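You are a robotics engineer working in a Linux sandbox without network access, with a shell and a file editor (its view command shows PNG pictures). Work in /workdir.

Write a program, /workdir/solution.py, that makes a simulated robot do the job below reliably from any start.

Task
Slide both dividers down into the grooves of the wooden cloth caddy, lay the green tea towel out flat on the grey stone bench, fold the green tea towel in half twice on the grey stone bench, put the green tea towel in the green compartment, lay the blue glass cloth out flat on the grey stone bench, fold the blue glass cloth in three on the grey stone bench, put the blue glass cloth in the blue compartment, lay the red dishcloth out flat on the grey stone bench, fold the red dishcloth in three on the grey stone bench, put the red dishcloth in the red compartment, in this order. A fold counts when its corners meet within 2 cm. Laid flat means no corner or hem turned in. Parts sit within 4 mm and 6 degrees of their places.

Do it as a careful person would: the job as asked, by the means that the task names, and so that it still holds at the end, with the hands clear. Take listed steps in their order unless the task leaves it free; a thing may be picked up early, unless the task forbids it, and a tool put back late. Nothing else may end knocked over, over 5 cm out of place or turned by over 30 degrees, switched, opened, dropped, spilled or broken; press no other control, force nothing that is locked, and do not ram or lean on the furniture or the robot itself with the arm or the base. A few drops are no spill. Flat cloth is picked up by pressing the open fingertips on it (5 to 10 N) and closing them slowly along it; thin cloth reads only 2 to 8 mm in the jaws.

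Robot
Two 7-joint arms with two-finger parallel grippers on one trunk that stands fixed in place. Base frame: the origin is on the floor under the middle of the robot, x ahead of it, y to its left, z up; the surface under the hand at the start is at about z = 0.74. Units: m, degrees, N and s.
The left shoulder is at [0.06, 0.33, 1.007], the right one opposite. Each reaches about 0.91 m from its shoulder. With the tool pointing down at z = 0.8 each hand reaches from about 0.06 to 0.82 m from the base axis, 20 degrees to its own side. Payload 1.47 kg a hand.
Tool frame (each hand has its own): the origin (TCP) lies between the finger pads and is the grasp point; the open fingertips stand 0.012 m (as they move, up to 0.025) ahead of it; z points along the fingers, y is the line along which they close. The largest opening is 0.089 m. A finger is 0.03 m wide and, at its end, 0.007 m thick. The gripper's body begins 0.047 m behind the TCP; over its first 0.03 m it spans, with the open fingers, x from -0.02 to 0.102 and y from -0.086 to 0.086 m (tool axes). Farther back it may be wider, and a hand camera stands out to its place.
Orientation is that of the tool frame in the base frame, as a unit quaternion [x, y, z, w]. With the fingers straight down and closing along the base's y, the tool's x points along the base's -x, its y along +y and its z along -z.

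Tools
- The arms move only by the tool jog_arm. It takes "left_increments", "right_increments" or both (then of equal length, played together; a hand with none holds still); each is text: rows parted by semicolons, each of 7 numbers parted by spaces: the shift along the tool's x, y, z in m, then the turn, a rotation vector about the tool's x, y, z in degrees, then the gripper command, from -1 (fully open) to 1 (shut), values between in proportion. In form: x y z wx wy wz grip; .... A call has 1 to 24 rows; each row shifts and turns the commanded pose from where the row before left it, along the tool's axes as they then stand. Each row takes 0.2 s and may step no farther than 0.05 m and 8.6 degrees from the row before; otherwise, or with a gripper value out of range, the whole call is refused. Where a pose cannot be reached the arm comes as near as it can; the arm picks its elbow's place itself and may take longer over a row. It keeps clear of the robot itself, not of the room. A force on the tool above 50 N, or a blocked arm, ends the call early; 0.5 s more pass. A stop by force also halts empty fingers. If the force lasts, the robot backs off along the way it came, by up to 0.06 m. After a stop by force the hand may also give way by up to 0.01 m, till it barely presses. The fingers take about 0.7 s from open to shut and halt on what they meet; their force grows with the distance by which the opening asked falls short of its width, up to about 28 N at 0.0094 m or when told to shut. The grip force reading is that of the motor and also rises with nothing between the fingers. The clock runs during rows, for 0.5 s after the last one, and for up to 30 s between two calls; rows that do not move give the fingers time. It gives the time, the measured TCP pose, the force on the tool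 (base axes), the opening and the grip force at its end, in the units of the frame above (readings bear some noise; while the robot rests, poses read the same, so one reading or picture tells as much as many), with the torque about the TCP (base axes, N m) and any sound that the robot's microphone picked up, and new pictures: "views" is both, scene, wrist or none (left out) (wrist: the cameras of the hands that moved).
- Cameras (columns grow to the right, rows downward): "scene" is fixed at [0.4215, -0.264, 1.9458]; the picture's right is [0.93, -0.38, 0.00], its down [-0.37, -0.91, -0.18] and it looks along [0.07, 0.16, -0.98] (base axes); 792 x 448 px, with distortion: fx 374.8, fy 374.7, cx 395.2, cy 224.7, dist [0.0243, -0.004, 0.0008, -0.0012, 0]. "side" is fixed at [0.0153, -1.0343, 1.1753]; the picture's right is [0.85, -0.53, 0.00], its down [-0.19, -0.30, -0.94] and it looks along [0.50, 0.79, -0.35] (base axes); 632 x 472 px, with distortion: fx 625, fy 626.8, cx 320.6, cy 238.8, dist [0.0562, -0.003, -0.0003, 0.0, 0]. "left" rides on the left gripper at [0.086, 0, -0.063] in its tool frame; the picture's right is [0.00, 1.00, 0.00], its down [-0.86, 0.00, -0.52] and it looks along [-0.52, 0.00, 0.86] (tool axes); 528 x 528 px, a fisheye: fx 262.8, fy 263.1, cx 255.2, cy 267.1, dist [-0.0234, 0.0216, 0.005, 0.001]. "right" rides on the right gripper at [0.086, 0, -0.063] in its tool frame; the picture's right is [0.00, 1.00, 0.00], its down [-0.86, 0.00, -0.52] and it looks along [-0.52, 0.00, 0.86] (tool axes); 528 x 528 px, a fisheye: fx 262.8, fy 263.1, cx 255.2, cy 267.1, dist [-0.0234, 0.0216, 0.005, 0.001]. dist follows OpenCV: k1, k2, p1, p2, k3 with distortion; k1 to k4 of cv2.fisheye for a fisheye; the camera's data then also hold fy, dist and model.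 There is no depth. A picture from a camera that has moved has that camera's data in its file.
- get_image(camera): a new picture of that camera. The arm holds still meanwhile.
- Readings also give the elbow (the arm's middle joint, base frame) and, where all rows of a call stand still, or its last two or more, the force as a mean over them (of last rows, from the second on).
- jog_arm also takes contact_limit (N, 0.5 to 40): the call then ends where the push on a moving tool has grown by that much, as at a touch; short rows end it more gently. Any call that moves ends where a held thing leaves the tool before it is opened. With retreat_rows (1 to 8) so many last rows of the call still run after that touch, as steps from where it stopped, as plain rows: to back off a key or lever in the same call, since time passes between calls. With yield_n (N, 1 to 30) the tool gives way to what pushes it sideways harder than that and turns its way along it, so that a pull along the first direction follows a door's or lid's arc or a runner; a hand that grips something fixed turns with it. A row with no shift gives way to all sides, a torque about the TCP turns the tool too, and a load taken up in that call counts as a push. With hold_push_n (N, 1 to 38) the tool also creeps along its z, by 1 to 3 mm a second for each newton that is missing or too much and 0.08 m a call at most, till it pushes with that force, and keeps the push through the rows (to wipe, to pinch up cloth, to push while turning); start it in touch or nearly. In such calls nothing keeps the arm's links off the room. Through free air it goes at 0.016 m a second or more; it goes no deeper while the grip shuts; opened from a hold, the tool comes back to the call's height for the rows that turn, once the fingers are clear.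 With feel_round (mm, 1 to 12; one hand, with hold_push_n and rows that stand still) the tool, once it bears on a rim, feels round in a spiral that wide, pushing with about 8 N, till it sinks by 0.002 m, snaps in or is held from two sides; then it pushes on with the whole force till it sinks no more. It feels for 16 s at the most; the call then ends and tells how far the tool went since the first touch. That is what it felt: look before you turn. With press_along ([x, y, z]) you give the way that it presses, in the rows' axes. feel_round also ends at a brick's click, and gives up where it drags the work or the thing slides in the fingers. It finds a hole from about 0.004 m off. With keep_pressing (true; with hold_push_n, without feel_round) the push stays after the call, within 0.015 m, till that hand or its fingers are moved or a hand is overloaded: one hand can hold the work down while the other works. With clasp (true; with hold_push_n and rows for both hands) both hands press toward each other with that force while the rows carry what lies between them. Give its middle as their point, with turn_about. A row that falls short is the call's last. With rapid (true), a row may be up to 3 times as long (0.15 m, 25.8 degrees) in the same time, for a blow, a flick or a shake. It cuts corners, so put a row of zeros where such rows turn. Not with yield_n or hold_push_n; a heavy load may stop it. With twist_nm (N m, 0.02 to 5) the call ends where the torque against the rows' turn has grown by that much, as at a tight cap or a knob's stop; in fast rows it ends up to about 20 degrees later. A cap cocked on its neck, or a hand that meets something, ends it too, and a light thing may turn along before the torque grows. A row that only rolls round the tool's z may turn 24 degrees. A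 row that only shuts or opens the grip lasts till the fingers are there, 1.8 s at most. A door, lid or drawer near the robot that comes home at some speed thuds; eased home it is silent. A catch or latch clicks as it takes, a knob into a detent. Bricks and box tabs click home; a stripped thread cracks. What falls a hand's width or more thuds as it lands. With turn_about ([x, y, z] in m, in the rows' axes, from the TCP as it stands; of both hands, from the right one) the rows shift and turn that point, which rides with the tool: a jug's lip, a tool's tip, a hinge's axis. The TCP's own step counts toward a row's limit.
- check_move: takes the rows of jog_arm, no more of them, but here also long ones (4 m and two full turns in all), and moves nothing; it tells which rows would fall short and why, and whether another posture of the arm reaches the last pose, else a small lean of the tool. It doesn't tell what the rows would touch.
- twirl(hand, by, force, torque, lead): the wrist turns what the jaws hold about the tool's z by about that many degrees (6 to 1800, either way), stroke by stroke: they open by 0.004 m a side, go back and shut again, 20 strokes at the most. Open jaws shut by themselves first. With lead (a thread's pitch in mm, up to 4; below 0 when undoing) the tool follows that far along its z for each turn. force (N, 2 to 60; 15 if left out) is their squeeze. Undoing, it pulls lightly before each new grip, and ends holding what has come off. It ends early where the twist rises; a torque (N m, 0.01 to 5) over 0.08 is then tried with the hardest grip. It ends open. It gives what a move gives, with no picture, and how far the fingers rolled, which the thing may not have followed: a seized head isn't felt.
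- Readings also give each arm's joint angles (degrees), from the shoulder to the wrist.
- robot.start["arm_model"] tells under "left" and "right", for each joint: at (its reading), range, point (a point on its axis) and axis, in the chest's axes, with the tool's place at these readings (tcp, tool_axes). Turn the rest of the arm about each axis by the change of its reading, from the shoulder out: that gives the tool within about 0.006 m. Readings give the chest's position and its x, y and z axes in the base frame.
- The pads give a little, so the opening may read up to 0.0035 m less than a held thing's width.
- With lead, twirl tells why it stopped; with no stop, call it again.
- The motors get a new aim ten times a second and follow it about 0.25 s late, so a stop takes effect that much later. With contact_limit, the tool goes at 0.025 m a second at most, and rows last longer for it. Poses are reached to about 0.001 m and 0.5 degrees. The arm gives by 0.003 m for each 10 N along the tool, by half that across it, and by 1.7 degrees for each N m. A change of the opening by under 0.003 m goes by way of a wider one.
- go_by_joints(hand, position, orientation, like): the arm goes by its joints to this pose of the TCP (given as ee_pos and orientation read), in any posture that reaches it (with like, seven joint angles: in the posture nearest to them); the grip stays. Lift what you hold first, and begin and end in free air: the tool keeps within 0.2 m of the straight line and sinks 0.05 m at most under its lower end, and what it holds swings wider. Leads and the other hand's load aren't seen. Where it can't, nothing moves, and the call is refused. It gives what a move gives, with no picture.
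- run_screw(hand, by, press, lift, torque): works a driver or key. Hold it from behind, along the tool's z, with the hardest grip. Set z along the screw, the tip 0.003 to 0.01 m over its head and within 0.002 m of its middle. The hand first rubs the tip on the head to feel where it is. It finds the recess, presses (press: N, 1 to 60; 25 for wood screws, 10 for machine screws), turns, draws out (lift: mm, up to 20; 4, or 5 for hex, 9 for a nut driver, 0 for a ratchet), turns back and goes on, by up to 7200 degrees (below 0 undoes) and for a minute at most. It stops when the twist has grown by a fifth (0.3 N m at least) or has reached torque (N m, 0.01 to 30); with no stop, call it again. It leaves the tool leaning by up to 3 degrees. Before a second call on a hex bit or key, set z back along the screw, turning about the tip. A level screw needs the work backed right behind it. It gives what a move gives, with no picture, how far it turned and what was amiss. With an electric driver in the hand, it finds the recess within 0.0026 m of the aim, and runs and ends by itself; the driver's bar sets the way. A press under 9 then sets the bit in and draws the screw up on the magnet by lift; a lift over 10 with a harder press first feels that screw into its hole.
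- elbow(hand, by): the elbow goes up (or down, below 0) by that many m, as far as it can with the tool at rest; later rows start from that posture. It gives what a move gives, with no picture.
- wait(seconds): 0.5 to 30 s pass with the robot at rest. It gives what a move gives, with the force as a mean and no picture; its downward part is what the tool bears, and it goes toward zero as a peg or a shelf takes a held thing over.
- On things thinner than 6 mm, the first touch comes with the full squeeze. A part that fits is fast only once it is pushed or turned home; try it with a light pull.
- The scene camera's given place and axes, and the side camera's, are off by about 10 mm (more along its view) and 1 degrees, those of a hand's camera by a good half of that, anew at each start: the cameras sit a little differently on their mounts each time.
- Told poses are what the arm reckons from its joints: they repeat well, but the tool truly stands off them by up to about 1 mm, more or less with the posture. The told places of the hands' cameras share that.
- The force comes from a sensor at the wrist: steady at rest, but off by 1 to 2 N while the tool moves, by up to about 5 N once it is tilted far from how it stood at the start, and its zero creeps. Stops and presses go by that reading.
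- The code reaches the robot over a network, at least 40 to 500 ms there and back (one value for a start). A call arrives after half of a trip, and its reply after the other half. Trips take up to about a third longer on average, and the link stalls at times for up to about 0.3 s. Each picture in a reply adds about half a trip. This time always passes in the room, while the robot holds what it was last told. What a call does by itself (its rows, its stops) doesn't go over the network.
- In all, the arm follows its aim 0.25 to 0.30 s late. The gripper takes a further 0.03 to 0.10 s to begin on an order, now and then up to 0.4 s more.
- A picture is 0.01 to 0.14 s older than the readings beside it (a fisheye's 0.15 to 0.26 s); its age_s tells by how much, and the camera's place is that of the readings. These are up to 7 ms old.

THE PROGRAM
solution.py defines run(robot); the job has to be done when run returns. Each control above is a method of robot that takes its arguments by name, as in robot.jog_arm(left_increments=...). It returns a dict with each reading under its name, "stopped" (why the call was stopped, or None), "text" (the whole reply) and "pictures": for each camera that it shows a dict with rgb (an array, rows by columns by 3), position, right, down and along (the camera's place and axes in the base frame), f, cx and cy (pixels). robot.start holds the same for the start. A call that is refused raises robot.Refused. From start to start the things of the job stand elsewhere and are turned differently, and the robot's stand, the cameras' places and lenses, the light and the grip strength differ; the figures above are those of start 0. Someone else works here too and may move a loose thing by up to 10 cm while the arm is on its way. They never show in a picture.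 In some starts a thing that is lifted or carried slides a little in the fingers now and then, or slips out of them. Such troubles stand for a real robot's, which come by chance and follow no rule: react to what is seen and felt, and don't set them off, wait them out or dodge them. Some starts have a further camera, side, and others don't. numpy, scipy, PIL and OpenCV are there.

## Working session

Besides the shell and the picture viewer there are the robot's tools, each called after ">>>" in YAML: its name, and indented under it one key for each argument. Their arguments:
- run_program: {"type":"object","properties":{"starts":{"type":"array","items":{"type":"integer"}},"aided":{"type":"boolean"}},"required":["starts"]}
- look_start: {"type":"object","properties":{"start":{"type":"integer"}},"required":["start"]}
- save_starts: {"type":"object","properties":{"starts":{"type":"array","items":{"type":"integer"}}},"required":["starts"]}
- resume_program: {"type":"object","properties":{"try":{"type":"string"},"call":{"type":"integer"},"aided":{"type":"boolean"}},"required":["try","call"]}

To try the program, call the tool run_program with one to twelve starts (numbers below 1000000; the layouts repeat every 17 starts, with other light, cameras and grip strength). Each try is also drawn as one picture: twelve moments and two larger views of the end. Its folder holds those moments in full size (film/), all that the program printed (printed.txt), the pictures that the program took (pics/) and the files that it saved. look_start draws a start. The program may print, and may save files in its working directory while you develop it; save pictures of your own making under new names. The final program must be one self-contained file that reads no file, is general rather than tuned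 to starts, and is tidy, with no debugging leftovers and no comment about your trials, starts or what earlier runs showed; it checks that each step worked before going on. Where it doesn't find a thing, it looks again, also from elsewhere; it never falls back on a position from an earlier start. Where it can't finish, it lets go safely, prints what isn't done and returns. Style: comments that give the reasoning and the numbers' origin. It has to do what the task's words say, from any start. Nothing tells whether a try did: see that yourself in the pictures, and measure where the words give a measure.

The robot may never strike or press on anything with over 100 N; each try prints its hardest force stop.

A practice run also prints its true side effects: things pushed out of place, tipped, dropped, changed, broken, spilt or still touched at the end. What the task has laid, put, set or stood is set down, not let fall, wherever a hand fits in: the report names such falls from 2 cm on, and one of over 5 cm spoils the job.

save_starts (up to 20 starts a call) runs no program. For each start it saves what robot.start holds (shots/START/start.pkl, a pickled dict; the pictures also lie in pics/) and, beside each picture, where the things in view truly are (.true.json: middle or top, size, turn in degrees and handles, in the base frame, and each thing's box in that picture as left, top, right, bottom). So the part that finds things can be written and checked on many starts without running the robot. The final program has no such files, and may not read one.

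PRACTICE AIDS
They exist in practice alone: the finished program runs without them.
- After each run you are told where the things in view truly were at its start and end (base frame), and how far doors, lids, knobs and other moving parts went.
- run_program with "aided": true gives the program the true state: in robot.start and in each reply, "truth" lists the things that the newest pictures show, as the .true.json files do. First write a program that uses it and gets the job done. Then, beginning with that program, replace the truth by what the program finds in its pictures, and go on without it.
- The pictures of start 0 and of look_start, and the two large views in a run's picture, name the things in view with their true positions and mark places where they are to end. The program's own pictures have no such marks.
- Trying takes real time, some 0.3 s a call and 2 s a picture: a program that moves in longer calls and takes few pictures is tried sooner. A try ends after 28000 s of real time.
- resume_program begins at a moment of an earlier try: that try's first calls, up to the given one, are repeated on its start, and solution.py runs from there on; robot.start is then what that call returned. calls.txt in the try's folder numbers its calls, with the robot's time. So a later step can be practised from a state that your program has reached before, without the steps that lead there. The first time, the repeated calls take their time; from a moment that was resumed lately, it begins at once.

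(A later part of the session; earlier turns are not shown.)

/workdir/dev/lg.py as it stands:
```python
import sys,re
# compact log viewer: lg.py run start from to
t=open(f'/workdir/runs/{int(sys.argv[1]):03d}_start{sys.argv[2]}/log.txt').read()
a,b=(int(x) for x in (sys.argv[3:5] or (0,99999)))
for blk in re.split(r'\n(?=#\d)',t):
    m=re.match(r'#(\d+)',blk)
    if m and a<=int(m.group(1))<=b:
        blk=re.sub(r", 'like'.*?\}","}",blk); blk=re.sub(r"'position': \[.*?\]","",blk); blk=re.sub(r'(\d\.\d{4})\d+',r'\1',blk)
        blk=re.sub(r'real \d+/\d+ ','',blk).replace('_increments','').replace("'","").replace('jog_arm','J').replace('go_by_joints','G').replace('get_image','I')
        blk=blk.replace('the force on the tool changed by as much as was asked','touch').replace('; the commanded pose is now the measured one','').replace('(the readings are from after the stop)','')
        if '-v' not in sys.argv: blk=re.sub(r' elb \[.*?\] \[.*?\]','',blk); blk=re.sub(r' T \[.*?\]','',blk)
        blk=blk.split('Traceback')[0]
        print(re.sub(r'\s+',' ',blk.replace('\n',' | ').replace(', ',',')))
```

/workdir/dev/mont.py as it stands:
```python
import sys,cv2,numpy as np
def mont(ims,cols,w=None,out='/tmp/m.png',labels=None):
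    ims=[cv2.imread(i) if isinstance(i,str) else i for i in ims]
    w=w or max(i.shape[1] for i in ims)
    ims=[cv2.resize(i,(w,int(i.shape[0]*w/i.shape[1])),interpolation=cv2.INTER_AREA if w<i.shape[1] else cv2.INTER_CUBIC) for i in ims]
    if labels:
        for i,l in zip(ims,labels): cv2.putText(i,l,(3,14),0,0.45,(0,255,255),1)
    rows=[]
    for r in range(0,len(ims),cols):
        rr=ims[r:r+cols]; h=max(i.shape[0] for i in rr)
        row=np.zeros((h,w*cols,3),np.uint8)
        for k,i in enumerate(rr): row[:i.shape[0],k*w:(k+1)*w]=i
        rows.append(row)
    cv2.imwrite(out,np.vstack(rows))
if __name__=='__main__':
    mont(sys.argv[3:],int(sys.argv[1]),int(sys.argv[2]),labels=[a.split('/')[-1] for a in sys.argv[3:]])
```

```bash
cd /workdir/dev; cat src/g_hands.py src/h_cloth.py e5.py devlog.py
```

```text
# ---------------------------------------------------------------- handling cloth

class Hold:
    """Where to pinch: the spot, the bearing of the ridge that the jaws raise, and their opening."""

    def __init__(self, xy, ridge, gap=0.05, leeway=45):
        self.xy, self.ridge, self.gap, self.leeway = np.array(xy, float), ridge, gap, leeway


def corner_hold(tip, inset=0.02):
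    return Hold(tip.xy - inset * heading(tip.outward), tip.outward)


def aloft(xy, height, yaw):
    """Shut fingertips at this height over the bench."""
    return tip_pose(at(xy, BENCH_Z + height), yaw)


class Hands(Workplace):
    """The moves with which cloth is looked at, picked up and put down."""

    PRESS = 6.0

    def lane_right(self, near, far):
        """The least y at which the bench is clear of the caddy between these x."""
        edge = self.caddy.to_base(CADDY_HALF * [[1, 1], [-1, 1], [-1, -1], [1, -1], [1, 1]])
        edge = np.concatenate([np.linspace(a, b, 30) for a, b in zip(edge, edge[1:])])
        return float(np.max(edge[:, 1], where=(edge[:, 0] > near) & (edge[:, 0] < far), initial=-0.2))

    def travel(self, goals, *then):
        """Bring empty hands to their goals by the first way that has room."""
        now = {h: self.pose(h) for h in goals}

        def raised(poses, apart):
            out = {}
            for h, pose in poses.items():
                p = [min(pose.p[0], self.back - 0.13), min(pose.p[1] + SIDE[h] * apart, self.left_wall - 0.13), max(pose.p[2], 0.9)]
                out[h] = self.within_reach(h, pose.but(p=p, lean=(0, 0)))
            return out

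        ways = [[], [raised(goals, 0.06)], [raised(now, 0.06), raised(goals, 0.06)], [raised(now, 0.2), raised(goals, 0.2)],
                [raised(now, 0.35), raised(goals, 0.35)]]
        for way in ways[:-1]:
            try:
                return self.move(*self.eased(self.track([*way, goals], 0.22))[1:-1], goals, *then)
            except NoRoom:
                pass
        return self.move(*ways[-1], goals, *then)

    def straighten(self):
        for hand in HANDS:
            pose = self.pose(hand)
            if norm(self.body(hand, pose)[0][-1] - self.read[hand + "_elbow"]) > 0.035:
                self.swing(hand, pose)

    def look_down(self, xy, height=0.31):
        """A view of the bench around xy from the left hand, with the right one drawn aside."""
        xy = np.minimum(xy, [self.front + 0.3, self.left_wall - 0.1])
        aside = Pose([0.42, min(xy[1] - 0.42, -0.15), 0.98], 170, gap=0.05)
        self.travel({"left": self.viewpoint("left", xy, height, 270), "right": aside})
        self.straighten()
        return self.look("left")

    def pinch_poses(self, hand, hold):
        """(cost, pose) of the ways in which a hand can take a hold, best first. The hand may only
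        pitch about the closing line, since both fingertips have to bear on the bench."""
        options = []
        for twist in (t for t in (0, 22, -22, 45, -45, 68, -68, 90) if abs(t) <= hold.leeway):
            for yaw in self.yaws(hand, hold.xy, hold.ridge + twist, slack=17):
                for pitch in (0, -10, 10, -20, 20, -30, -40):
                    # A pitched fingertip touches with the edge on the wrist's side.
                    edge = 0.011 * np.sign(pitch)
                    tip = at(hold.xy + edge * heading(yaw), BENCH_Z + edge * np.sin(np.radians(pitch)))
                    pose = tip_pose(tip, yaw, pitch * heading(yaw), hold.gap)
                    if self.reaches(hand, pose.shifted(UP * 0.06)) and self.fits(hand, pose):
                        cost = (twist / 40) ** 2 + abs(pitch) / 12 + (abs(yaw - self.middle_yaw(hand, hold.xy)) / 170) ** 3
                        options.append((cost, pose))
        return sorted(options, key=lambda option: option[0])

    def fits(self, hand, pose):
        """Whether a hand on the bench keeps off the walls and the caddy."""
        centres, radii = self.body(hand, pose)
        room = np.r_[self.from_caddy(centres[:2]), self.room_around(centres[2:])]
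        return (room - radii).min() > 0.004

    def pinch(self, poses, over=0.06):
        """Press the open fingertips on the cloth and close them slowly."""
        self.travel({h: p.shifted(UP * over) for h, p in poses.items()}, {h: p.shifted(UP * 0.025) for h, p in poses.items()},
                    {h: p.shifted(UP * 0.012) for h, p in poses.items()}, {h: p.shifted(UP * 0.006) for h, p in poses.items()})
        still = np.zeros(3)
        self.play({h: [(still, still, p.gap)] * 4 for h, p in poses.items()}, hold_push_n=self.PRESS)
        self.play({h: [(still, still, gap) for gap in np.linspace(p.gap, 0, 4)[1:]] for h, p in poses.items()}, hold_push_n=self.PRESS)

    def holds(self, hand):
        return self.asked_gap[hand] == 0 and self.gap(hand) > 0.0008

    def let_go(self, hands, gap=0.045):
        self.set_gap({h: gap for h in hands})
        self.carry({h: self.pose(h).shifted(UP * 0.09) for h in hands}, speed=0.15)

    def trail(self, hand, length, start, end, yaw):
        """Lift the cloth till it hangs over start, and lay it by drawing it to end."""
        here = self.pose(hand)
        way = norm(end - start)
        slope_end = start + unit(end - start) * min(way - 0.02, 1.1 * length)
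        self.carry({hand: aloft(here.tip[:2] + 0.15 * (start - here.tip[:2]), 0.5 * length, here.yaw + 0.4 * (yaw - here.yaw))},
                   {hand: aloft(start, length, yaw)})
        if not self.holds(hand):
            raise Trouble("the cloth is not in the fingers")
        self.carry({hand: aloft(slope_end, 0.03, yaw)}, {hand: aloft(end, 0.012, yaw)}, speed=0.2)
        self.let_go([hand])
# ---------------------------------------------------------------- one cloth

class Cloth:
    def __init__(self, work, colour):
        self.work, self.colour = work, colour
        self.long, self.short = CLOTH_SIZE[colour]
        self.diagonal = float(np.hypot(self.long, self.short))
        self.place = np.array([work.front + 0.28, 0.27])

    def see(self):
        w = self.work
        view = w.look_down(self.place)
        outline = find_cloth(view, self.colour, w)
        if outline is None:
            raise Trouble("the cloth was not found")
        self.place = outline.centre
        return outline

    def single_plan(self, tips, hands):
        w = self.work
        plans = [(cost * 0.15 - tip.trust + 0.1 * hands.index(hand), hand, pose, tip) for tip in tips for hand in hands
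                 if tip.xy[0] > w.front + 0.015 and corner_hold(tip).xy[0] > w.front + 0.025
                 for cost, pose in w.pinch_poses(hand, corner_hold(tip))[:1]]
        return min(plans, key=lambda plan: plan[0])[1:] if plans else None

    def lay_by_one(self, hand, pose, tip, start=None, end=None):
        w = self.work
        w.pinch({hand: pose})
        length = self.diagonal - 0.015
        if start is None:
            y = max(w.lane_right(0, 1) + 0.15, 0.1)
            run = min(length * 1.1 + 0.05, w.back - 0.07 - w.front - 0.02)
            aside = min(np.sqrt((length * 1.1 + 0.05) ** 2 - run ** 2), w.left_wall - 0.16 - y) if hand == "left" else 0.0
            start, end = np.array([w.front + 0.02, y]), np.array([w.front + 0.02 + run, y + aside])
        yaw = min(w.yaws(hand, (start + end) / 2, pose.yaw + bearing(end - start) - tip.outward, 360, -6), key=lambda y: abs(y - pose.yaw))
        w.trail(hand, length, start, end, yaw)
        self.place = (start + end) / 2

    def pair_plan(self, holds, turns=None):
        """The cheapest poses for {hand: Hold} that leave room between the hands."""
        w = self.work
        options = {h: [(c, p) for c, p in w.pinch_poses(h, holds[h]) if turns is None or turns(h, p)][:25] for h in HANDS}
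        pairs = sorted(((a + b, {"left": p, "right": q}) for a, p in options["left"] for b, q in options["right"]), key=lambda x: x[0])
        return next(((cost, poses) for cost, poses in pairs[:150] if w.clearance(poses) > 0.004), None)

    def lay_by_two(self, poses, tips):
        w = self.work
        w.pinch(poses)
        line = tips["left"].xy - tips["right"].xy
        way = np.sign(sum(heading(t.outward) @ -across(unit(line)) for t in tips.values()))
        y_right = max(w.lane_right(0, w.front + 0.4) + 0.05, -0.08)
        x0 = w.front + (0.02 if way > 0 else self.short + 0.09)
        middle = np.array([x0, y_right + self.long / 2 - 0.015])
        yaws = {}
        for h in HANDS:
            turn = 90 - bearing(line)
            turn = wrap(turn) + wrap(bearing([way, SIDE[h]]) - tips[h].outward - turn)
            ends = [w.middle_yaw(h, [x, middle[1] + SIDE[h] * s]) for x in (w.front + 0.03, w.front + 0.4) for s in (0.1, self.long / 2)]
            yaws[h] = np.clip(poses[h].yaw + turn, max(ends) - 165, min(ends) + 165)

        def both(centre, span, height):
            return {h: aloft(centre + [0, SIDE[h] * span / 2], height, yaws[h]) for h in HANDS}

        span = max(norm(poses["left"].tip - poses["right"].tip) - 0.01, self.short - 0.05)
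        lifted = {h: w.pose(h).shifted(UP * 0.08) for h in HANDS}
        hang = self.short + 0.01
        w.carry(lifted, (both(middle, span, hang)), speed=0.18)
        if all(w.holds(h) for h in HANDS):
            w.carry((both(middle, self.long - 0.02, hang)), contact_limit=3)
        span = norm(w.pose("left").tip - w.pose("right").tip)
        DEV.log("SPAN", round(span, 3), "way", way, yaws)  #DEV
        w.picture("scene")  #DEV
        if span < (self.short + self.long) / 2 - 0.03:
            hang = self.long + 0.01
            middle = np.array([w.front + (0.02 if way > 0 else min(hang + 0.08, 0.45)), y_right + span / 2])
            w.carry((both(middle, span - 0.004, hang)), speed=0.12)
        run = min(hang + 0.04, 0.42)
        w.carry(*((both(middle + [way * d, 0], span - 0.004, z)) for d, z in ((0.05, hang - 0.04), (run - 0.02, 0.03), (run, 0.006))), speed=0.15)
        w.let_go(HANDS)
        self.place = middle + [way * run / 2, 0]
def draw(o,extra=()):
    im=np.ascontiguousarray(np.clip(o.rgb*1.2,0,255).astype(np.uint8)); P=lambda p:tuple(int(v) for v in ((np.array(p)[:2]-o.grid.low)/o.grid.cell)[::-1])
    for p in o.rim[::4]: cv2.circle(im,P(p),0,(255,255,0))
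    for t in o.tips: cv2.line(im,P(t.xy),P(t.xy+0.015*heading(t.outward)),(255,0,255) if t.trust>0.5 else (0,0,0),1)
    for c in DEV.cloth(o.colour)["own_corners"]: cv2.circle(im,P(c),3,(0,255,255),1)
    for p in extra: cv2.circle(im,P(p),6,(255,128,0),2)
    DEV.img(o.colour,im)
def label(o):
    C=np.array(DEV.cloth(o.colour)["own_corners"]); e=o.view.position
    S=e[:2]+(C[:,:2]-e[:2])*((e[2]-0.743)/(e[2]-C[:,2]))[:,None]
    for t in o.tips:
        d=np.linalg.norm(S-t.xy,axis=1); t.id=int(d.argmin()) if d.min()<0.013 else None
        t.trust=(1.0 if t.id is not None else 0)+norm(t.xy-o.centre)*1.5-t.angle/600
def park(w,colour,k):
    c=Cloth(w,colour); DEV.focus=colour
    for _ in range(3):
        o=c.see(); label(o); plan=c.single_plan(o.tips,["right"])
        try:
            if plan:
                draw(o,[plan[2].xy]); w.travel({"left":Pose([0.68 if colour!="green" else 0.4,w.left_wall-0.14,1.08],250,gap=.05) if 0 else w.aside_left()})
                w.pinch({"right":plan[1]}); L=c.diagonal+0.05; p=w.pose("right"); spot=np.array([w.front+0.14,-0.80-0.2*k])
                w.carry(*({"right":q} for q in (aloft(p.tip[:2]+[0,-0.05],L*0.6,p.yaw),aloft([w.front+0.14,0.05],L,200),aloft(spot,L,150),aloft(spot+[0.05,0],0.04,150)))); w.let_go(["right"]); w.rise("right",1.0); return
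            plan=c.single_plan(o.tips,["left"]); draw(o,[plan[2].xy]); c.lay_by_one(*plan)
        except Trouble as t: DEV.log("TROUBLE",t); w.drop()
def flatten(w,c):
    for it in range(7):
        o=c.see(); label(o); T=DEV.cloth(c.colour)
        DEV.log("STATE",c.colour,it,"area",round(o.area/c.long/c.short,2),"open",T["lies_open"],[t.id for t in o.tips])
        good=[t for t in o.tips if t.id is not None]
        C=np.array(T["own_corners"])[:,:2]; sides=[C[(i+1)%4]-C[i] for i in range(4)]
        flat=len(good)==4 and T["lies_open"]>0.93
        if flat: DEV.log("SIDES",[round(norm(s),3) for s in sides])
        if flat and abs(wrap(bearing(max(sides,key=norm))-90,180))<25: draw(o); return o
        plans=[]
        for a in good:
            for b in good:
                if (a.id-b.id)%2==1 and abs(wrap(bearing(a.xy-b.xy)-106))<100:
                    p=c.pair_plan({"left":corner_hold(a),"right":corner_hold(b)})
                    if p: plans.append((p[0]-(100 if flat else 3)*norm(a.xy-b.xy),p[1],{"left":a,"right":b}))
        try:
            if plans:
                _,poses,tips=min(plans,key=lambda p:p[0]); draw(o,[t.xy for t in tips.values()]); DEV.log("TWO",{h:(p.yaw,p.lean) for h,p in poses.items()}); c.lay_by_two(poses,tips)
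            else:
                plan=c.single_plan(o.tips,["left"]); draw(o,[plan[2].xy]); DEV.log("ONE",plan[1].yaw,plan[1].lean); c.lay_by_one(*plan)
        except Trouble as t: DEV.log("TROUBLE",t); w.drop()
def drop(w):
    hs=[h for h in HANDS if w.holds(h)]
    if hs: w.carry({h:w.pose(h).shifted(UP*(0.76-w.pose(h).tip[2])) for h in hs}); w.let_go(hs)
Hands.drop=drop
Hands.aside_left=lambda w: Pose([0.36,w.left_wall-0.13,1.3],255,gap=.05)
def main(robot):
    L=layout(robot.start); w=Hands(robot); w.survey()
    colour=["green","blue","red"][L%3]
    for k,other in enumerate(c for c in ("blue","red","green") if c!=colour): park(w,other,k)
    DEV.focus=colour; c=Cloth(w,colour); o=flatten(w,c)
    if o is not None: folds(w,c,(L//3)%3)
def corners(c):
    """true corners: near-right, far-right, far-left, near-left"""
    C=np.array(DEV.cloth(c.colour)["own_corners"])[:,:2]
    order=sorted(range(4),key=lambda i:bearing(C[i]-C.mean(axis=0))); return order,C[order]
def fold_hold(corner,go,inward,V):
    if V==0: return Hold(corner+0.014*(go+inward),bearing(go+inward),0.05,22)
    if V==1: return Hold(corner+0.008*go+0.025*inward,bearing(go),0.04,22)
    if V==2: return Hold(corner+0.012*go+0.016*inward,bearing(inward),0.045,22)
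def arc(w,targets,end_height):
    now={h:w.pose(h) for h in targets}; way=[]
    for a in np.linspace(0,np.pi,9)[1:]:
        f=(1-np.cos(a))/2
        P={h:(tip_pose(at(p.tip[:2]+f*targets[h],BENCH_Z+0.004+f*end_height+0.35*norm(targets[h])*np.sin(a)),p.yaw,p.lean*(1-f))) for h,p in now.items()}
        way.append(P)
    w.carry(*way,speed=0.12)
    for h in targets: w.picture(h)
    w.let_go(list(targets),0.03)
def fold2h(w,c,R,Lc,toR,toL,V):
    holds={"right":fold_hold(R,unit(toR-R),unit(Lc-R),V),"left":fold_hold(Lc,unit(toL-Lc),unit(R-Lc),V)}
    cost,poses=c.pair_plan(holds); DEV.log("FOLD",V,{h:(p.yaw,p.lean) for h,p in poses.items()})
    w.pinch(poses)
    for h in HANDS: w.picture(h)
    arc(w,{"right":(toR-R)-0.02*unit(toR-R),"left":(toL-Lc)-0.02*unit(toL-Lc)},0.008)
def report(c,order,pairs):
    draw(c.see()); C=np.array(DEV.cloth(c.colour)["own_corners"])[order]
    DEV.log("RESULT",c.colour,[((C[i]-(C[j] if np.isscalar(j) else at(j,.74)))*1000).round().astype(int).tolist() for i,j in pairs])
def folds(w,c,V):
    order,(NR,FR,FL,NL)=corners(c)
    if c.colour=="green":
        fold2h(w,c,FR,FL,NR,NL,V); report(c,order,[(1,0),(2,3),(0,NR),(3,NL)])
        go=unit(NR-NL); m=NL+0.25*(FL-NL)
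        hold=Hold(m+0.012*go,bearing(across(go)),0.05,0) if V!=1 else Hold(m+0.01*go,bearing(go),0.05,0)
        w.pinch({"left":w.pinch_poses("left",hold)[0][1]}); w.picture("left")
        arc(w,{"left":NR-NL-0.02*go},0.012); report(c,order,[(1,0),(2,0),(3,0),(0,NR)])
    else:
        a,b=FR+(NR-FR)*2/3,FL+(NL-FL)*2/3
        fold2h(w,c,FR,FL,a,b,V); report(c,order,[(1,a),(2,b),(0,NR),(3,NL)])
        a2,b2=NR+(FR-NR)*2/3,NL+(FL-NL)*2/3
        fold2h(w,c,NR,NL,a2,b2,V); report(c,order,[(1,a),(2,b),(0,a2),(3,b2)])

# ======== development logger (never in the final build)
import time, pickle, traceback
np.set_printoptions(precision=4, suppress=True, linewidth=200)
class Dev:
    def __init__(s): s.f = None
    def open(s, robot):
        s.r = robot; s.start = robot.start; s.Refused = robot.Refused; s.n = 0; s.f = open("log.txt", "w"); s.t0 = time.time()
        s.truth = {}; s.last = robot.start; s.focus = None
        if "arm_model" not in s.start:
            s.start = dict(robot.wait(seconds=0.5)); s.last = s.start
            s.start["arm_model"] = {"left": {"point": [[.06, .33, 0]], "axis": [[0, 0, -1]]}, "right": {"point": [[.06, -.33, 0]], "axis": [[0, 0, 1]]}}
        s.keep(s.start)
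    def log(s, *a):
        if s.f: print(*a, file=s.f, flush=True)
        else: print(*a)
    def img(s, name, rgb):
        if s.f: cv2.imwrite(f"d{s.n:04d}_{name}.jpg", np.ascontiguousarray(np.clip(rgb, 0, 255).astype(np.uint8)[..., ::-1]))
    def keep(s, out):
        seen = {}
        for t in out.get("truth") or []: seen.setdefault(t["name"], []).append(t)
        s.truth.update(seen); s.seen = seen
        for cam, p in (out.get("pictures") or {}).items():
            q = dict(p); q["rgb"] = cv2.imencode(".jpg", p["rgb"][..., ::-1], [cv2.IMWRITE_JPEG_QUALITY, 97, cv2.IMWRITE_JPEG_SAMPLING_FACTOR, cv2.IMWRITE_JPEG_SAMPLING_FACTOR_444])[1]
            pickle.dump({"pic": q, "read": {k: v for k, v in s.last.items() if k not in ("pictures", "text", "truth")}, "truth": seen}, open(f"p{s.n:04d}_{cam}.pkl", "wb"))
    def cloth(s, colour):
        return [t for k, v in s.truth.items() for t in v if k.startswith(colour) and "own_corners" in t][0]
    def __getattr__(s, name):
        f = getattr(s.r, name)
        def call(**kw):
            t = time.time(); out = f(**kw); s.n += 1
            if "left_ee_pos" in out: s.last = out
            s.keep(out); L = s.last
            k = {a: (b.count(";") + 1 if a.endswith("increments") else b) for a, b in kw.items()}
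            s.log(f"#{s.n} {name} {k} real {time.time()-t:.0f}/{time.time()-s.t0:.0f} sim {L['time_s']}" + (f" STOP {out['stopped']}" if out.get("stopped") else ""))
            for h in HANDS:
                if name != "check_move" and (h + "_increments" in kw or kw.get("hand") == h):
                    s.log("     ", h[0], L[h+"_ee_pos"], "F", L[h+"_contact_force"], "T", L[h+"_wrist_torque"], "gap", L[h+"_finger_gap"], L[h+"_finger_force"], "elb", np.round(L[h+"_elbow"], 2), np.round(L[h+"_joint angles"]).astype(int))
            for line in out["text"].split("\n"):
                if not line.startswith(("left_", "right_", "time_s", "chest", "taken", "stopped", "stops so")) and "joints allow" not in line: s.log("      !", line)
            if out.get("pictures") and s.focus:
                for k, v in s.seen.items():
                    if k.startswith(s.focus) and "own_corners" in v[0]: s.log("      TRUE", v[0]["own_corners"], "open", v[0]["lies_open"], "top", v[0]["top_z"], {a: b for a, b in v[0].items() if a not in ("name", "own_corners", "lies_open", "top_z", "corners")})
            return out
        return call
DEV = Dev()
def run(robot):
    DEV.open(robot)
    try: main(DEV)
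    except Exception:
        DEV.log(traceback.format_exc()); print(traceback.format_exc()[-400:])
```

```bash
cd /workdir/runs; for s in 34 35 36 37 38 39 40 41 42; do echo "== $s"; grep -E "^(STATE|ONE|TWO|SPAN|SIDES|FOLD|RESULT|TROUBLE|NO ROOM|bench)|Error" 009_start$s/log.txt | cut -c1-170; tail -n 30 009_start$s/log.txt | grep "^#" | tail -1 | sed 's/.*real/real/'; done; ls 009_start37
```

```text
== 34
bench 0.28200000000000014 0.8310000000000006 0.5390000000000006
STATE blue 0 area 0.3 open 0.28 [None, 1, 0, None]
ONE 161.75881430547895 [-0.  0.]
STATE blue 1 area 0.48 open 0.43 [None, 1, None, None]
ONE 183.79591846059031 [-0. -0.]
STATE blue 2 area 0.48 open 0.42 [None, 1, None, 3]
ONE 197.5996699681505 [-0. -0.]
STATE blue 3 area 0.51 open 0.46 [None, 1, None, 3]
ONE 199.41123716870217 [-0. -0.]
STATE blue 4 area 0.56 open 0.5 [3, None, 1, None]
ONE 204.290442592776 [-0. -0.]
STATE blue 5 area 0.52 open 0.47 [None, None, 1, None, None]
ONE 224.93773685749903 [-0. -0.]
STATE blue 6 area 0.52 open 0.46 [None, None, 1, None, None]
ONE 206.38427466984908 [-0. -0.]
real 2/530 sim 271.3
== 35
bench 0.3330000000000002 0.9000000000000007 0.5330000000000006
STATE red 0 area 0.61 open 0.52 [2, 1, None, 3]
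TWO {'left': (115.90788146422298, array([-0.,  0.])), 'right': (249.4743194627426, array([ 7.0125, 18.7303]))}
SPAN 0.192 way -1.0 {'left': np.float64(135.00000000000003), 'right': np.float64(225.00000000000003)}
STATE red 1 area 0.88 open 0.78 [2, 1, None, 3]
TWO {'left': (127.88526824891356, array([-0.,  0.])), 'right': (216.00587647827973, array([-0., -0.]))}
SPAN 0.204 way -1.0 {'left': np.float64(135.0), 'right': np.float64(225.0)}
STATE red 2 area 0.89 open 0.79 [2, 1, None, 3]
TWO {'left': (133.21862621307224, array([-0.,  0.])), 'right': (227.57127362353094, array([-0., -0.]))}
SPAN 0.21 way -1.0 {'left': np.float64(135.0), 'right': np.float64(225.0)}
STATE red 3 area 0.93 open 0.83 [2, 1, 0, 3]
TWO {'left': (131.6199752645645, array([-0.,  0.])), 'right': (228.5730223975023, array([-0., -0.]))}
SPAN 0.207 way -1.0 {'left': np.float64(135.0), 'right': np.float64(225.0)}
STATE red 4 area 1.01 open 0.9 [2, 1, 0, 3]
TWO {'left': (137.08991757998578, array([-0.,  0.])), 'right': (223.81426182349634, array([-0., -0.]))}
SPAN 0.209 way -1.0 {'left': np.float64(135.00000000000003), 'right': np.float64(225.0)}
STATE red 5 area 1.03 open 0.91 [2, 1, 0, 3]
TWO {'left': (147.68964751557075, array([-0.,  0.])), 'right': (232.52467006884527, array([-0., -0.]))}
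SPAN 0.202 way -1.0 {'left': np.float64(135.0), 'right': np.float64(225.0)}
STATE red 6 area 1.02 open 0.89 [2, 1, 0, 3]
TWO {'left': (140.8968065105646, array([-0.,  0.])), 'right': (216.2182445268387, array([-0., -0.]))}
SPAN 0.201 way -1.0 {'left': np.float64(135.0), 'right': np.float64(225.0)}
real 2/696 sim 344.3
== 36
bench 0.2310000000000001 0.7890000000000006 0.5330000000000006
real 2/278 sim 118.5
== 37
bench 0.2340000000000001 0.7860000000000006 0.5360000000000006
STATE blue 0 area 0.3 open 0.32 [2, None, 1, 0, None]
TWO {'left': (186.39493288314577, array([-0., -0.])), 'right': (256.5523449742937, array([-0., -0.]))}
SPAN 0.177 way 1.0 {'left': np.float64(225.0), 'right': np.float64(315.0)}
STATE blue 1 area 0.88 open 0.81 [3, 2, 1, 0]
TWO {'left': (131.53353819715574, array([-0.,  0.])), 'right': (216.26099105577487, array([-0., -0.]))}
TROUBLE stopped in row 15 (left hand): the arm was blocked (forearm on something outside); the commanded pose is now the measured one
real 2/441 sim 196.9
== 38
bench 0.2340000000000001 0.7890000000000006 0.5870000000000006
STATE red 0 area 0.4 open 0.37 [2, 1, None, None, None, None]
TWO {'left': (248.302429245416, array([-0., -0.])), 'right': (258.68124638823156, array([ 7.8507, 39.222 ]))}
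SPAN 0.132 way -1.0 {'left': np.float64(156.99999999999997), 'right': np.float64(180.00000000000006)}
STATE red 1 area 0.85 open 0.76 [None, 0, 3, 2]
TWO {'left': (140.6045207404398, array([-0.,  0.])), 'right': (241.11799526259617, array([-0., -0.]))}
SPAN 0.217 way 1.0 {'left': np.float64(45.0), 'right': np.float64(134.99999999999997)}
STATE red 2 area 1.03 open 0.92 [0, 3, 2, 1]
TWO {'left': (219.5529954156253, array([-0., -0.])), 'right': (143.29977622802156, array([-0.,  0.]))}
SPAN 0.199 way 1.0 {'left': np.float64(225.00000000000003), 'right': np.float64(135.0)}
STATE red 3 area 1.04 open 0.94 [0, 3, 2, 1]
SIDES [0.235, 0.226, 0.229, 0.242]
TWO {'left': (46.27557687181161, array([0., 0.])), 'right': (142.9147178149582, array([-0.,  0.]))}
SPAN 0.205 way -1.0 {'left': np.float64(6.874599217772698), 'right': np.float64(75.16754808333172)}
STATE red 4 area 1.04 open 0.93 [3, 2, 1, 0]
TWO {'left': (147.12943777695784, array([-0.,  0.])), 'right': (234.093798524148, array([-0., -0.]))}
SPAN 0.199 way -1.0 {'left': np.float64(135.0), 'right': np.float64(224.99999999999997)}
STATE red 5 area 0.9 open 0.81 [3, None, 1, 0]
TWO {'left': (129.88025813582522, array([-0.,  0.])), 'right': (225.62131302299377, array([-0., -0.]))}
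TROUBLE stopped in row 15 (left hand): the arm was blocked (forearm on something outside); the commanded pose is now the measured one
real 2/631 sim 288.2
== 39
bench 0.2340000000000001 0.7890000000000006 0.5870000000000006
STATE blue 0 area 0.26 open 0.31 [None, None, 1, 0, None]
ONE 172.90087597198507 [-0.  0.]
STATE blue 1 area 0.54 open 0.48 [None, 1, None, 3]
ONE 195.72619532355287 [-0. -0.]
STATE blue 2 area 0.63 open 0.56 [None, None, 1, None, 3]
ONE 191.7261337799115 [-0. -0.]
STATE blue 3 area 0.64 open 0.56 [None, None, 1, None, 3]
ONE 196.06388920809948 [-0. -0.]
STATE blue 4 area 0.62 open 0.55 [None, None, 1, None, 3]
ONE 193.9334813587402 [-0. -0.]
STATE blue 5 area 0.61 open 0.54 [None, 1, None, 3]
ONE 197.66956702069473 [-0. -0.]
STATE blue 6 area 0.64 open 0.56 [None, None, 1, None, 3]
ONE 179.29119899336112 [-0.  0.]
real 2/580 sim 291.9
== 40
bench 0.28200000000000014 0.8370000000000006 0.48800000000000054
STATE red 0 area 0.38 open 0.35 [None, 1, None, 3, None]
ONE 134.24574414254386 [-0.  0.]
STATE red 1 area 0.48 open 0.43 [3, None, 1, None, None]
ONE 162.7024809760912 [-0.  0.]
STATE red 2 area 0.63 open 0.55 [3, None, 1, None]
ONE 161.22364126731864 [-0.  0.]
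STATE red 3 area 0.63 open 0.56 [1, None, 3]
ONE 164.39352782512987 [-0.  0.]
STATE red 4 area 0.63 open 0.56 [None, 1, None, 3]
ONE 168.19709384679769 [-0.  0.]
STATE red 5 area 0.63 open 0.55 [3, None, 1, None]
ONE 177.7720859539199 [-0.  0.]
STATE red 6 area 0.59 open 0.52 [None, 1, None, 3]
ONE 179.74043753279213 [-0.  0.]
real 1/544 sim 280.7
== 41
bench 0.2310000000000001 0.7830000000000006 0.5360000000000006
STATE blue 0 area 0.33 open 0.3 [2, None, None, 1, 0, None]
TWO {'left': (213.39005974116745, array([-0., -0.])), 'right': (265.65065418957624, array([0.7584, 9.9712]))}
SPAN 0.169 way 1.0 {'left': np.float64(224.99999999999997), 'right': np.float64(337.0)}
STATE blue 1 area 0.74 open 0.68 [3, 2, 1]
TWO {'left': (213.06036129278903, array([-0., -0.])), 'right': (151.5309230869278, array([-0.,  0.]))}
SPAN 0.179 way 1.0 {'left': np.float64(225.0), 'right': np.float64(135.0)}
STATE blue 2 area 0.73 open 0.66 [3, 2, 1, None]
TWO {'left': (216.32932526989305, array([-0., -0.])), 'right': (302.011773681264, array([ 0., -0.]))}
SPAN 0.17 way 1.0 {'left': np.float64(224.99999999999997), 'right': np.float64(315.0)}
STATE blue 3 area 0.74 open 0.67 [3, 2, 1, None]
TWO {'left': (222.7017072277964, array([-0., -0.])), 'right': (148.70900544019787, array([-0.,  0.]))}
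SPAN 0.199 way -1.0 {'left': np.float64(134.99999999999997), 'right': np.float64(76.57886893780213)}
STATE blue 4 area 0.98 open 0.87 [2, 1, 0, 3]
TWO {'left': (218.05021957414243, array([-0., -0.])), 'right': (305.89167250824676, array([ 0., -0.]))}
SPAN 0.196 way 1.0 {'left': np.float64(225.0), 'right': np.float64(315.0)}
STATE blue 5 area 0.52 open 0.46 [None, None, None, None, 3]
ONE 99.34771815604546 [-0.  0.]
TROUBLE stopped in row 13 (left hand): the arm was blocked (forearm on something outside); the commanded pose is now the measured one
== 42
bench 0.2280000000000001 0.7770000000000006 0.5330000000000006
STATE blue 0 area 0.38 open 0.44 [None, None, None, 0, None]
ONE 178.55426517975698 [-0.  0.]
STATE blue 1 area 0.54 open 0.51 [2, None, 0, 3, None]
TWO {'left': (111.89059401821642, array([-0.,  0.])), 'right': (208.51755112109265, array([-0., -0.]))}
SPAN 0.198 way -1.0 {'left': np.float64(135.0), 'right': np.float64(224.99999999999997)}
STATE blue 2 area 0.81 open 0.75 [None, 1, 0, 3]
TWO {'left': (145.26524537898376, array([-0.,  0.])), 'right': (229.26526128590737, array([-0., -0.]))}
TROUBLE stopped in row 18 (left hand): the arm was blocked (forearm on something outside); the commanded pose is now the measured one
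STATE blue 3 area 0.18 open 0.24 [None, 1, 0, None, None, 3, None]
TWO {'left': (205.9597746392617, array([-0., -0.])), 'right': (322.9897132496725, array([ 0., -0.]))}
TROUBLE stopped in row 8 (left hand): the arm was blocked (forearm on something outside); the commanded pose is now the measured one
real 2/516 sim 244.5
calls.txt
d0023_red.jpg
d0034_green.jpg
d0046_blue.jpg
d0059_blue.jpg
film
film.png
log.txt
p0000_left.pkl
p0000_right.pkl
p0000_scene.pkl
p0000_side.pkl
p0003_left.pkl
p0005_left.pkl
p0007_right.pkl
p0009_right.pkl
p0011_right.pkl
p0013_right.pkl
p0016_left.pkl
p0018_left.pkl
p0021_right.pkl
p0023_left.pkl
p0034_left.pkl
p0046_left.pkl
p0052_scene.pkl
p0059_left.pkl
p0070_left.pkl
pics
printed.txt
solution.py
```

```bash
cd /workdir/dev; R=../runs; python3 mont.py 5 380 $R/009_start35/d*_red.jpg $R/009_start38/d*_red.jpg $R/009_start37/d*_blue.jpg; cp /tmp/m.png /tmp/m1.png; python3 lg.py 009 37 59 70 -v | cut -c1-230
```

```text
#59 I {camera: left} sim 161.3 | TRUE [[0.35,0.159,0.741],[0.572,0.156,0.744],[0.579,-0.051,0.749],[0.337,-0.046,0.741]] open 0.81 top 0.773 {centre: [0.458,0.063,0.746]} | STATE blue 1 area 0.88 open 0.81 [3,2,1,0] | TWO {left: (
#60 J {left: 21,right: 21} sim 167.3 | l [0.3573,0.1514,0.7679] F [0.3,0.0,0.2] T [0.01,0.03,0.0] gap 0.05 0.1 elb [0.12 0.3 1.3 ] [ 19 2 12 154 -1 24 -17] | r [0.5629,0.1388,0.767] F [-0.4,0.1,-0.1] T [-0.02,-0.07,0.0] gap 0.0497
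#61 J {left: 4,right: 4,hold_push_n: 6.0} sim 169.1 | l [0.3581,0.1502,0.7637] F [-1.2,0.7,7.2] T [-0.22,0.16,-0.04] gap 0.0508 1.8 elb [0.12 0.3 1.3 ] [ 19 3 12 154 0 23 -18] | r [0.5632,0.1392,0.763] F [-2.1,-2.4,7.5] T [-0.06,0
#62 J {left: 3,right: 3,hold_push_n: 6.0} sim 175.8 | l [0.359,0.1498,0.766] F [-0.1,-0.4,6.0] T [-0.09,0.0,-0.01] gap 0.0024 27.7 elb [0.12 0.3 1.3 ] [ 19 3 12 154 -1 23 -17] | r [0.5628,0.1392,0.7649] F [-1.8,-1.6,6.2] T [-0.02,
#63 J {left: 15,right: 15} sim 181.6 STOP stopped in row 15 (left hand): the arm was blocked (forearm on something outside) | l [0.256,0.1693,0.9857] F [0.4,0.2,0.1] T [-0.02,0.04,0.03] gap 0.0024 27.5 elb [-0.08 0.43 1.25] [ 37 -
#64 J {left: 5,right: 5} sim 183.7 | l [0.2571,0.1692,0.7849] F [0.2,0.2,0.0] T [-0.04,0.01,0.03] gap 0.0024 28.2 elb [0.03 0.35 1.3 ] [ 37 -16 3 168 1 32 -95] | r [0.2544,-0.026,0.7847] F [-0.3,0.2,-0.4] T [-0.03,-0.04,0.0] gap 0
#65 J {left: 1,right: 1} sim 185.2 | l [0.2571,0.1691,0.7851] F [0.5,0.0,-0.1] T [0.0,0.06,0.01] gap 0.0443 0.1 elb [0.03 0.35 1.3 ] [ 37 -16 3 168 1 33 -95] | r [0.2546,-0.0257,0.7849] F [-0.4,0.4,-0.1] T [-0.06,-0.07,-0.01] gap 
#66 J {left: 4,right: 4} sim 186.9 | l [0.2571,0.1689,0.875] F [0.3,0.0,-0.2] T [0.0,0.04,0.01] gap 0.0443 0.1 elb [-0.03 0.4 1.28] [ 38 -34 2 162 1 56 -95] | r [0.255,-0.0254,0.8747] F [-0.2,0.3,-0.2] T [-0.03,-0.05,-0.01] gap 0.
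#67 J {left: 24,right: 24} sim 193.2 | l [0.4253,0.0393,1.025] F [0.1,0.2,0.1] T [-0.02,0.0,0.0] gap 0.0824 0.1 elb [0.09 0.3 1.3 ] [ 9 -2 29 109 1 74 96] | r [0.3963,-0.3188,0.9666] F [0.0,0.3,0.1] T [-0.03,0.0,-0.01] gap 0.0491 
#68 J {left: 4,right: 4} sim 195.4 | l [0.4523,0.018,1.0503] F [0.1,0.2,0.0] T [-0.02,0.01,0.0] gap 0.0888 0.1 elb [0.12 0.29 1.3 ] [ 10 5 30 98 -2 78 130] | r [0.4191,-0.3678,0.9822] F [-0.2,0.2,0.0] T [-0.02,-0.03,0.0] gap 0.049
#69 G {hand: right,} sim 196.9 | r [0.4191,-0.3678,0.9822] F [-0.3,-0.1,-0.4] T [0.03,-0.05,-0.01] gap 0.0491 0.0 elb [ 0. -0.32 1.3 ] [ -6 -21 0 136 0 66 5] | ! hardest press of base,trunk or arm so far: 85 N
#70 I {camera: left} sim 196.9 | TRUE [[0.18,0.241,0.005],[0.149,0.042,0.096],[0.259,-0.04,0.001],[0.213,0.192,0.001]] open 0.44 top 0.096 {centre: [0.214,0.1,0.028]} | 
```

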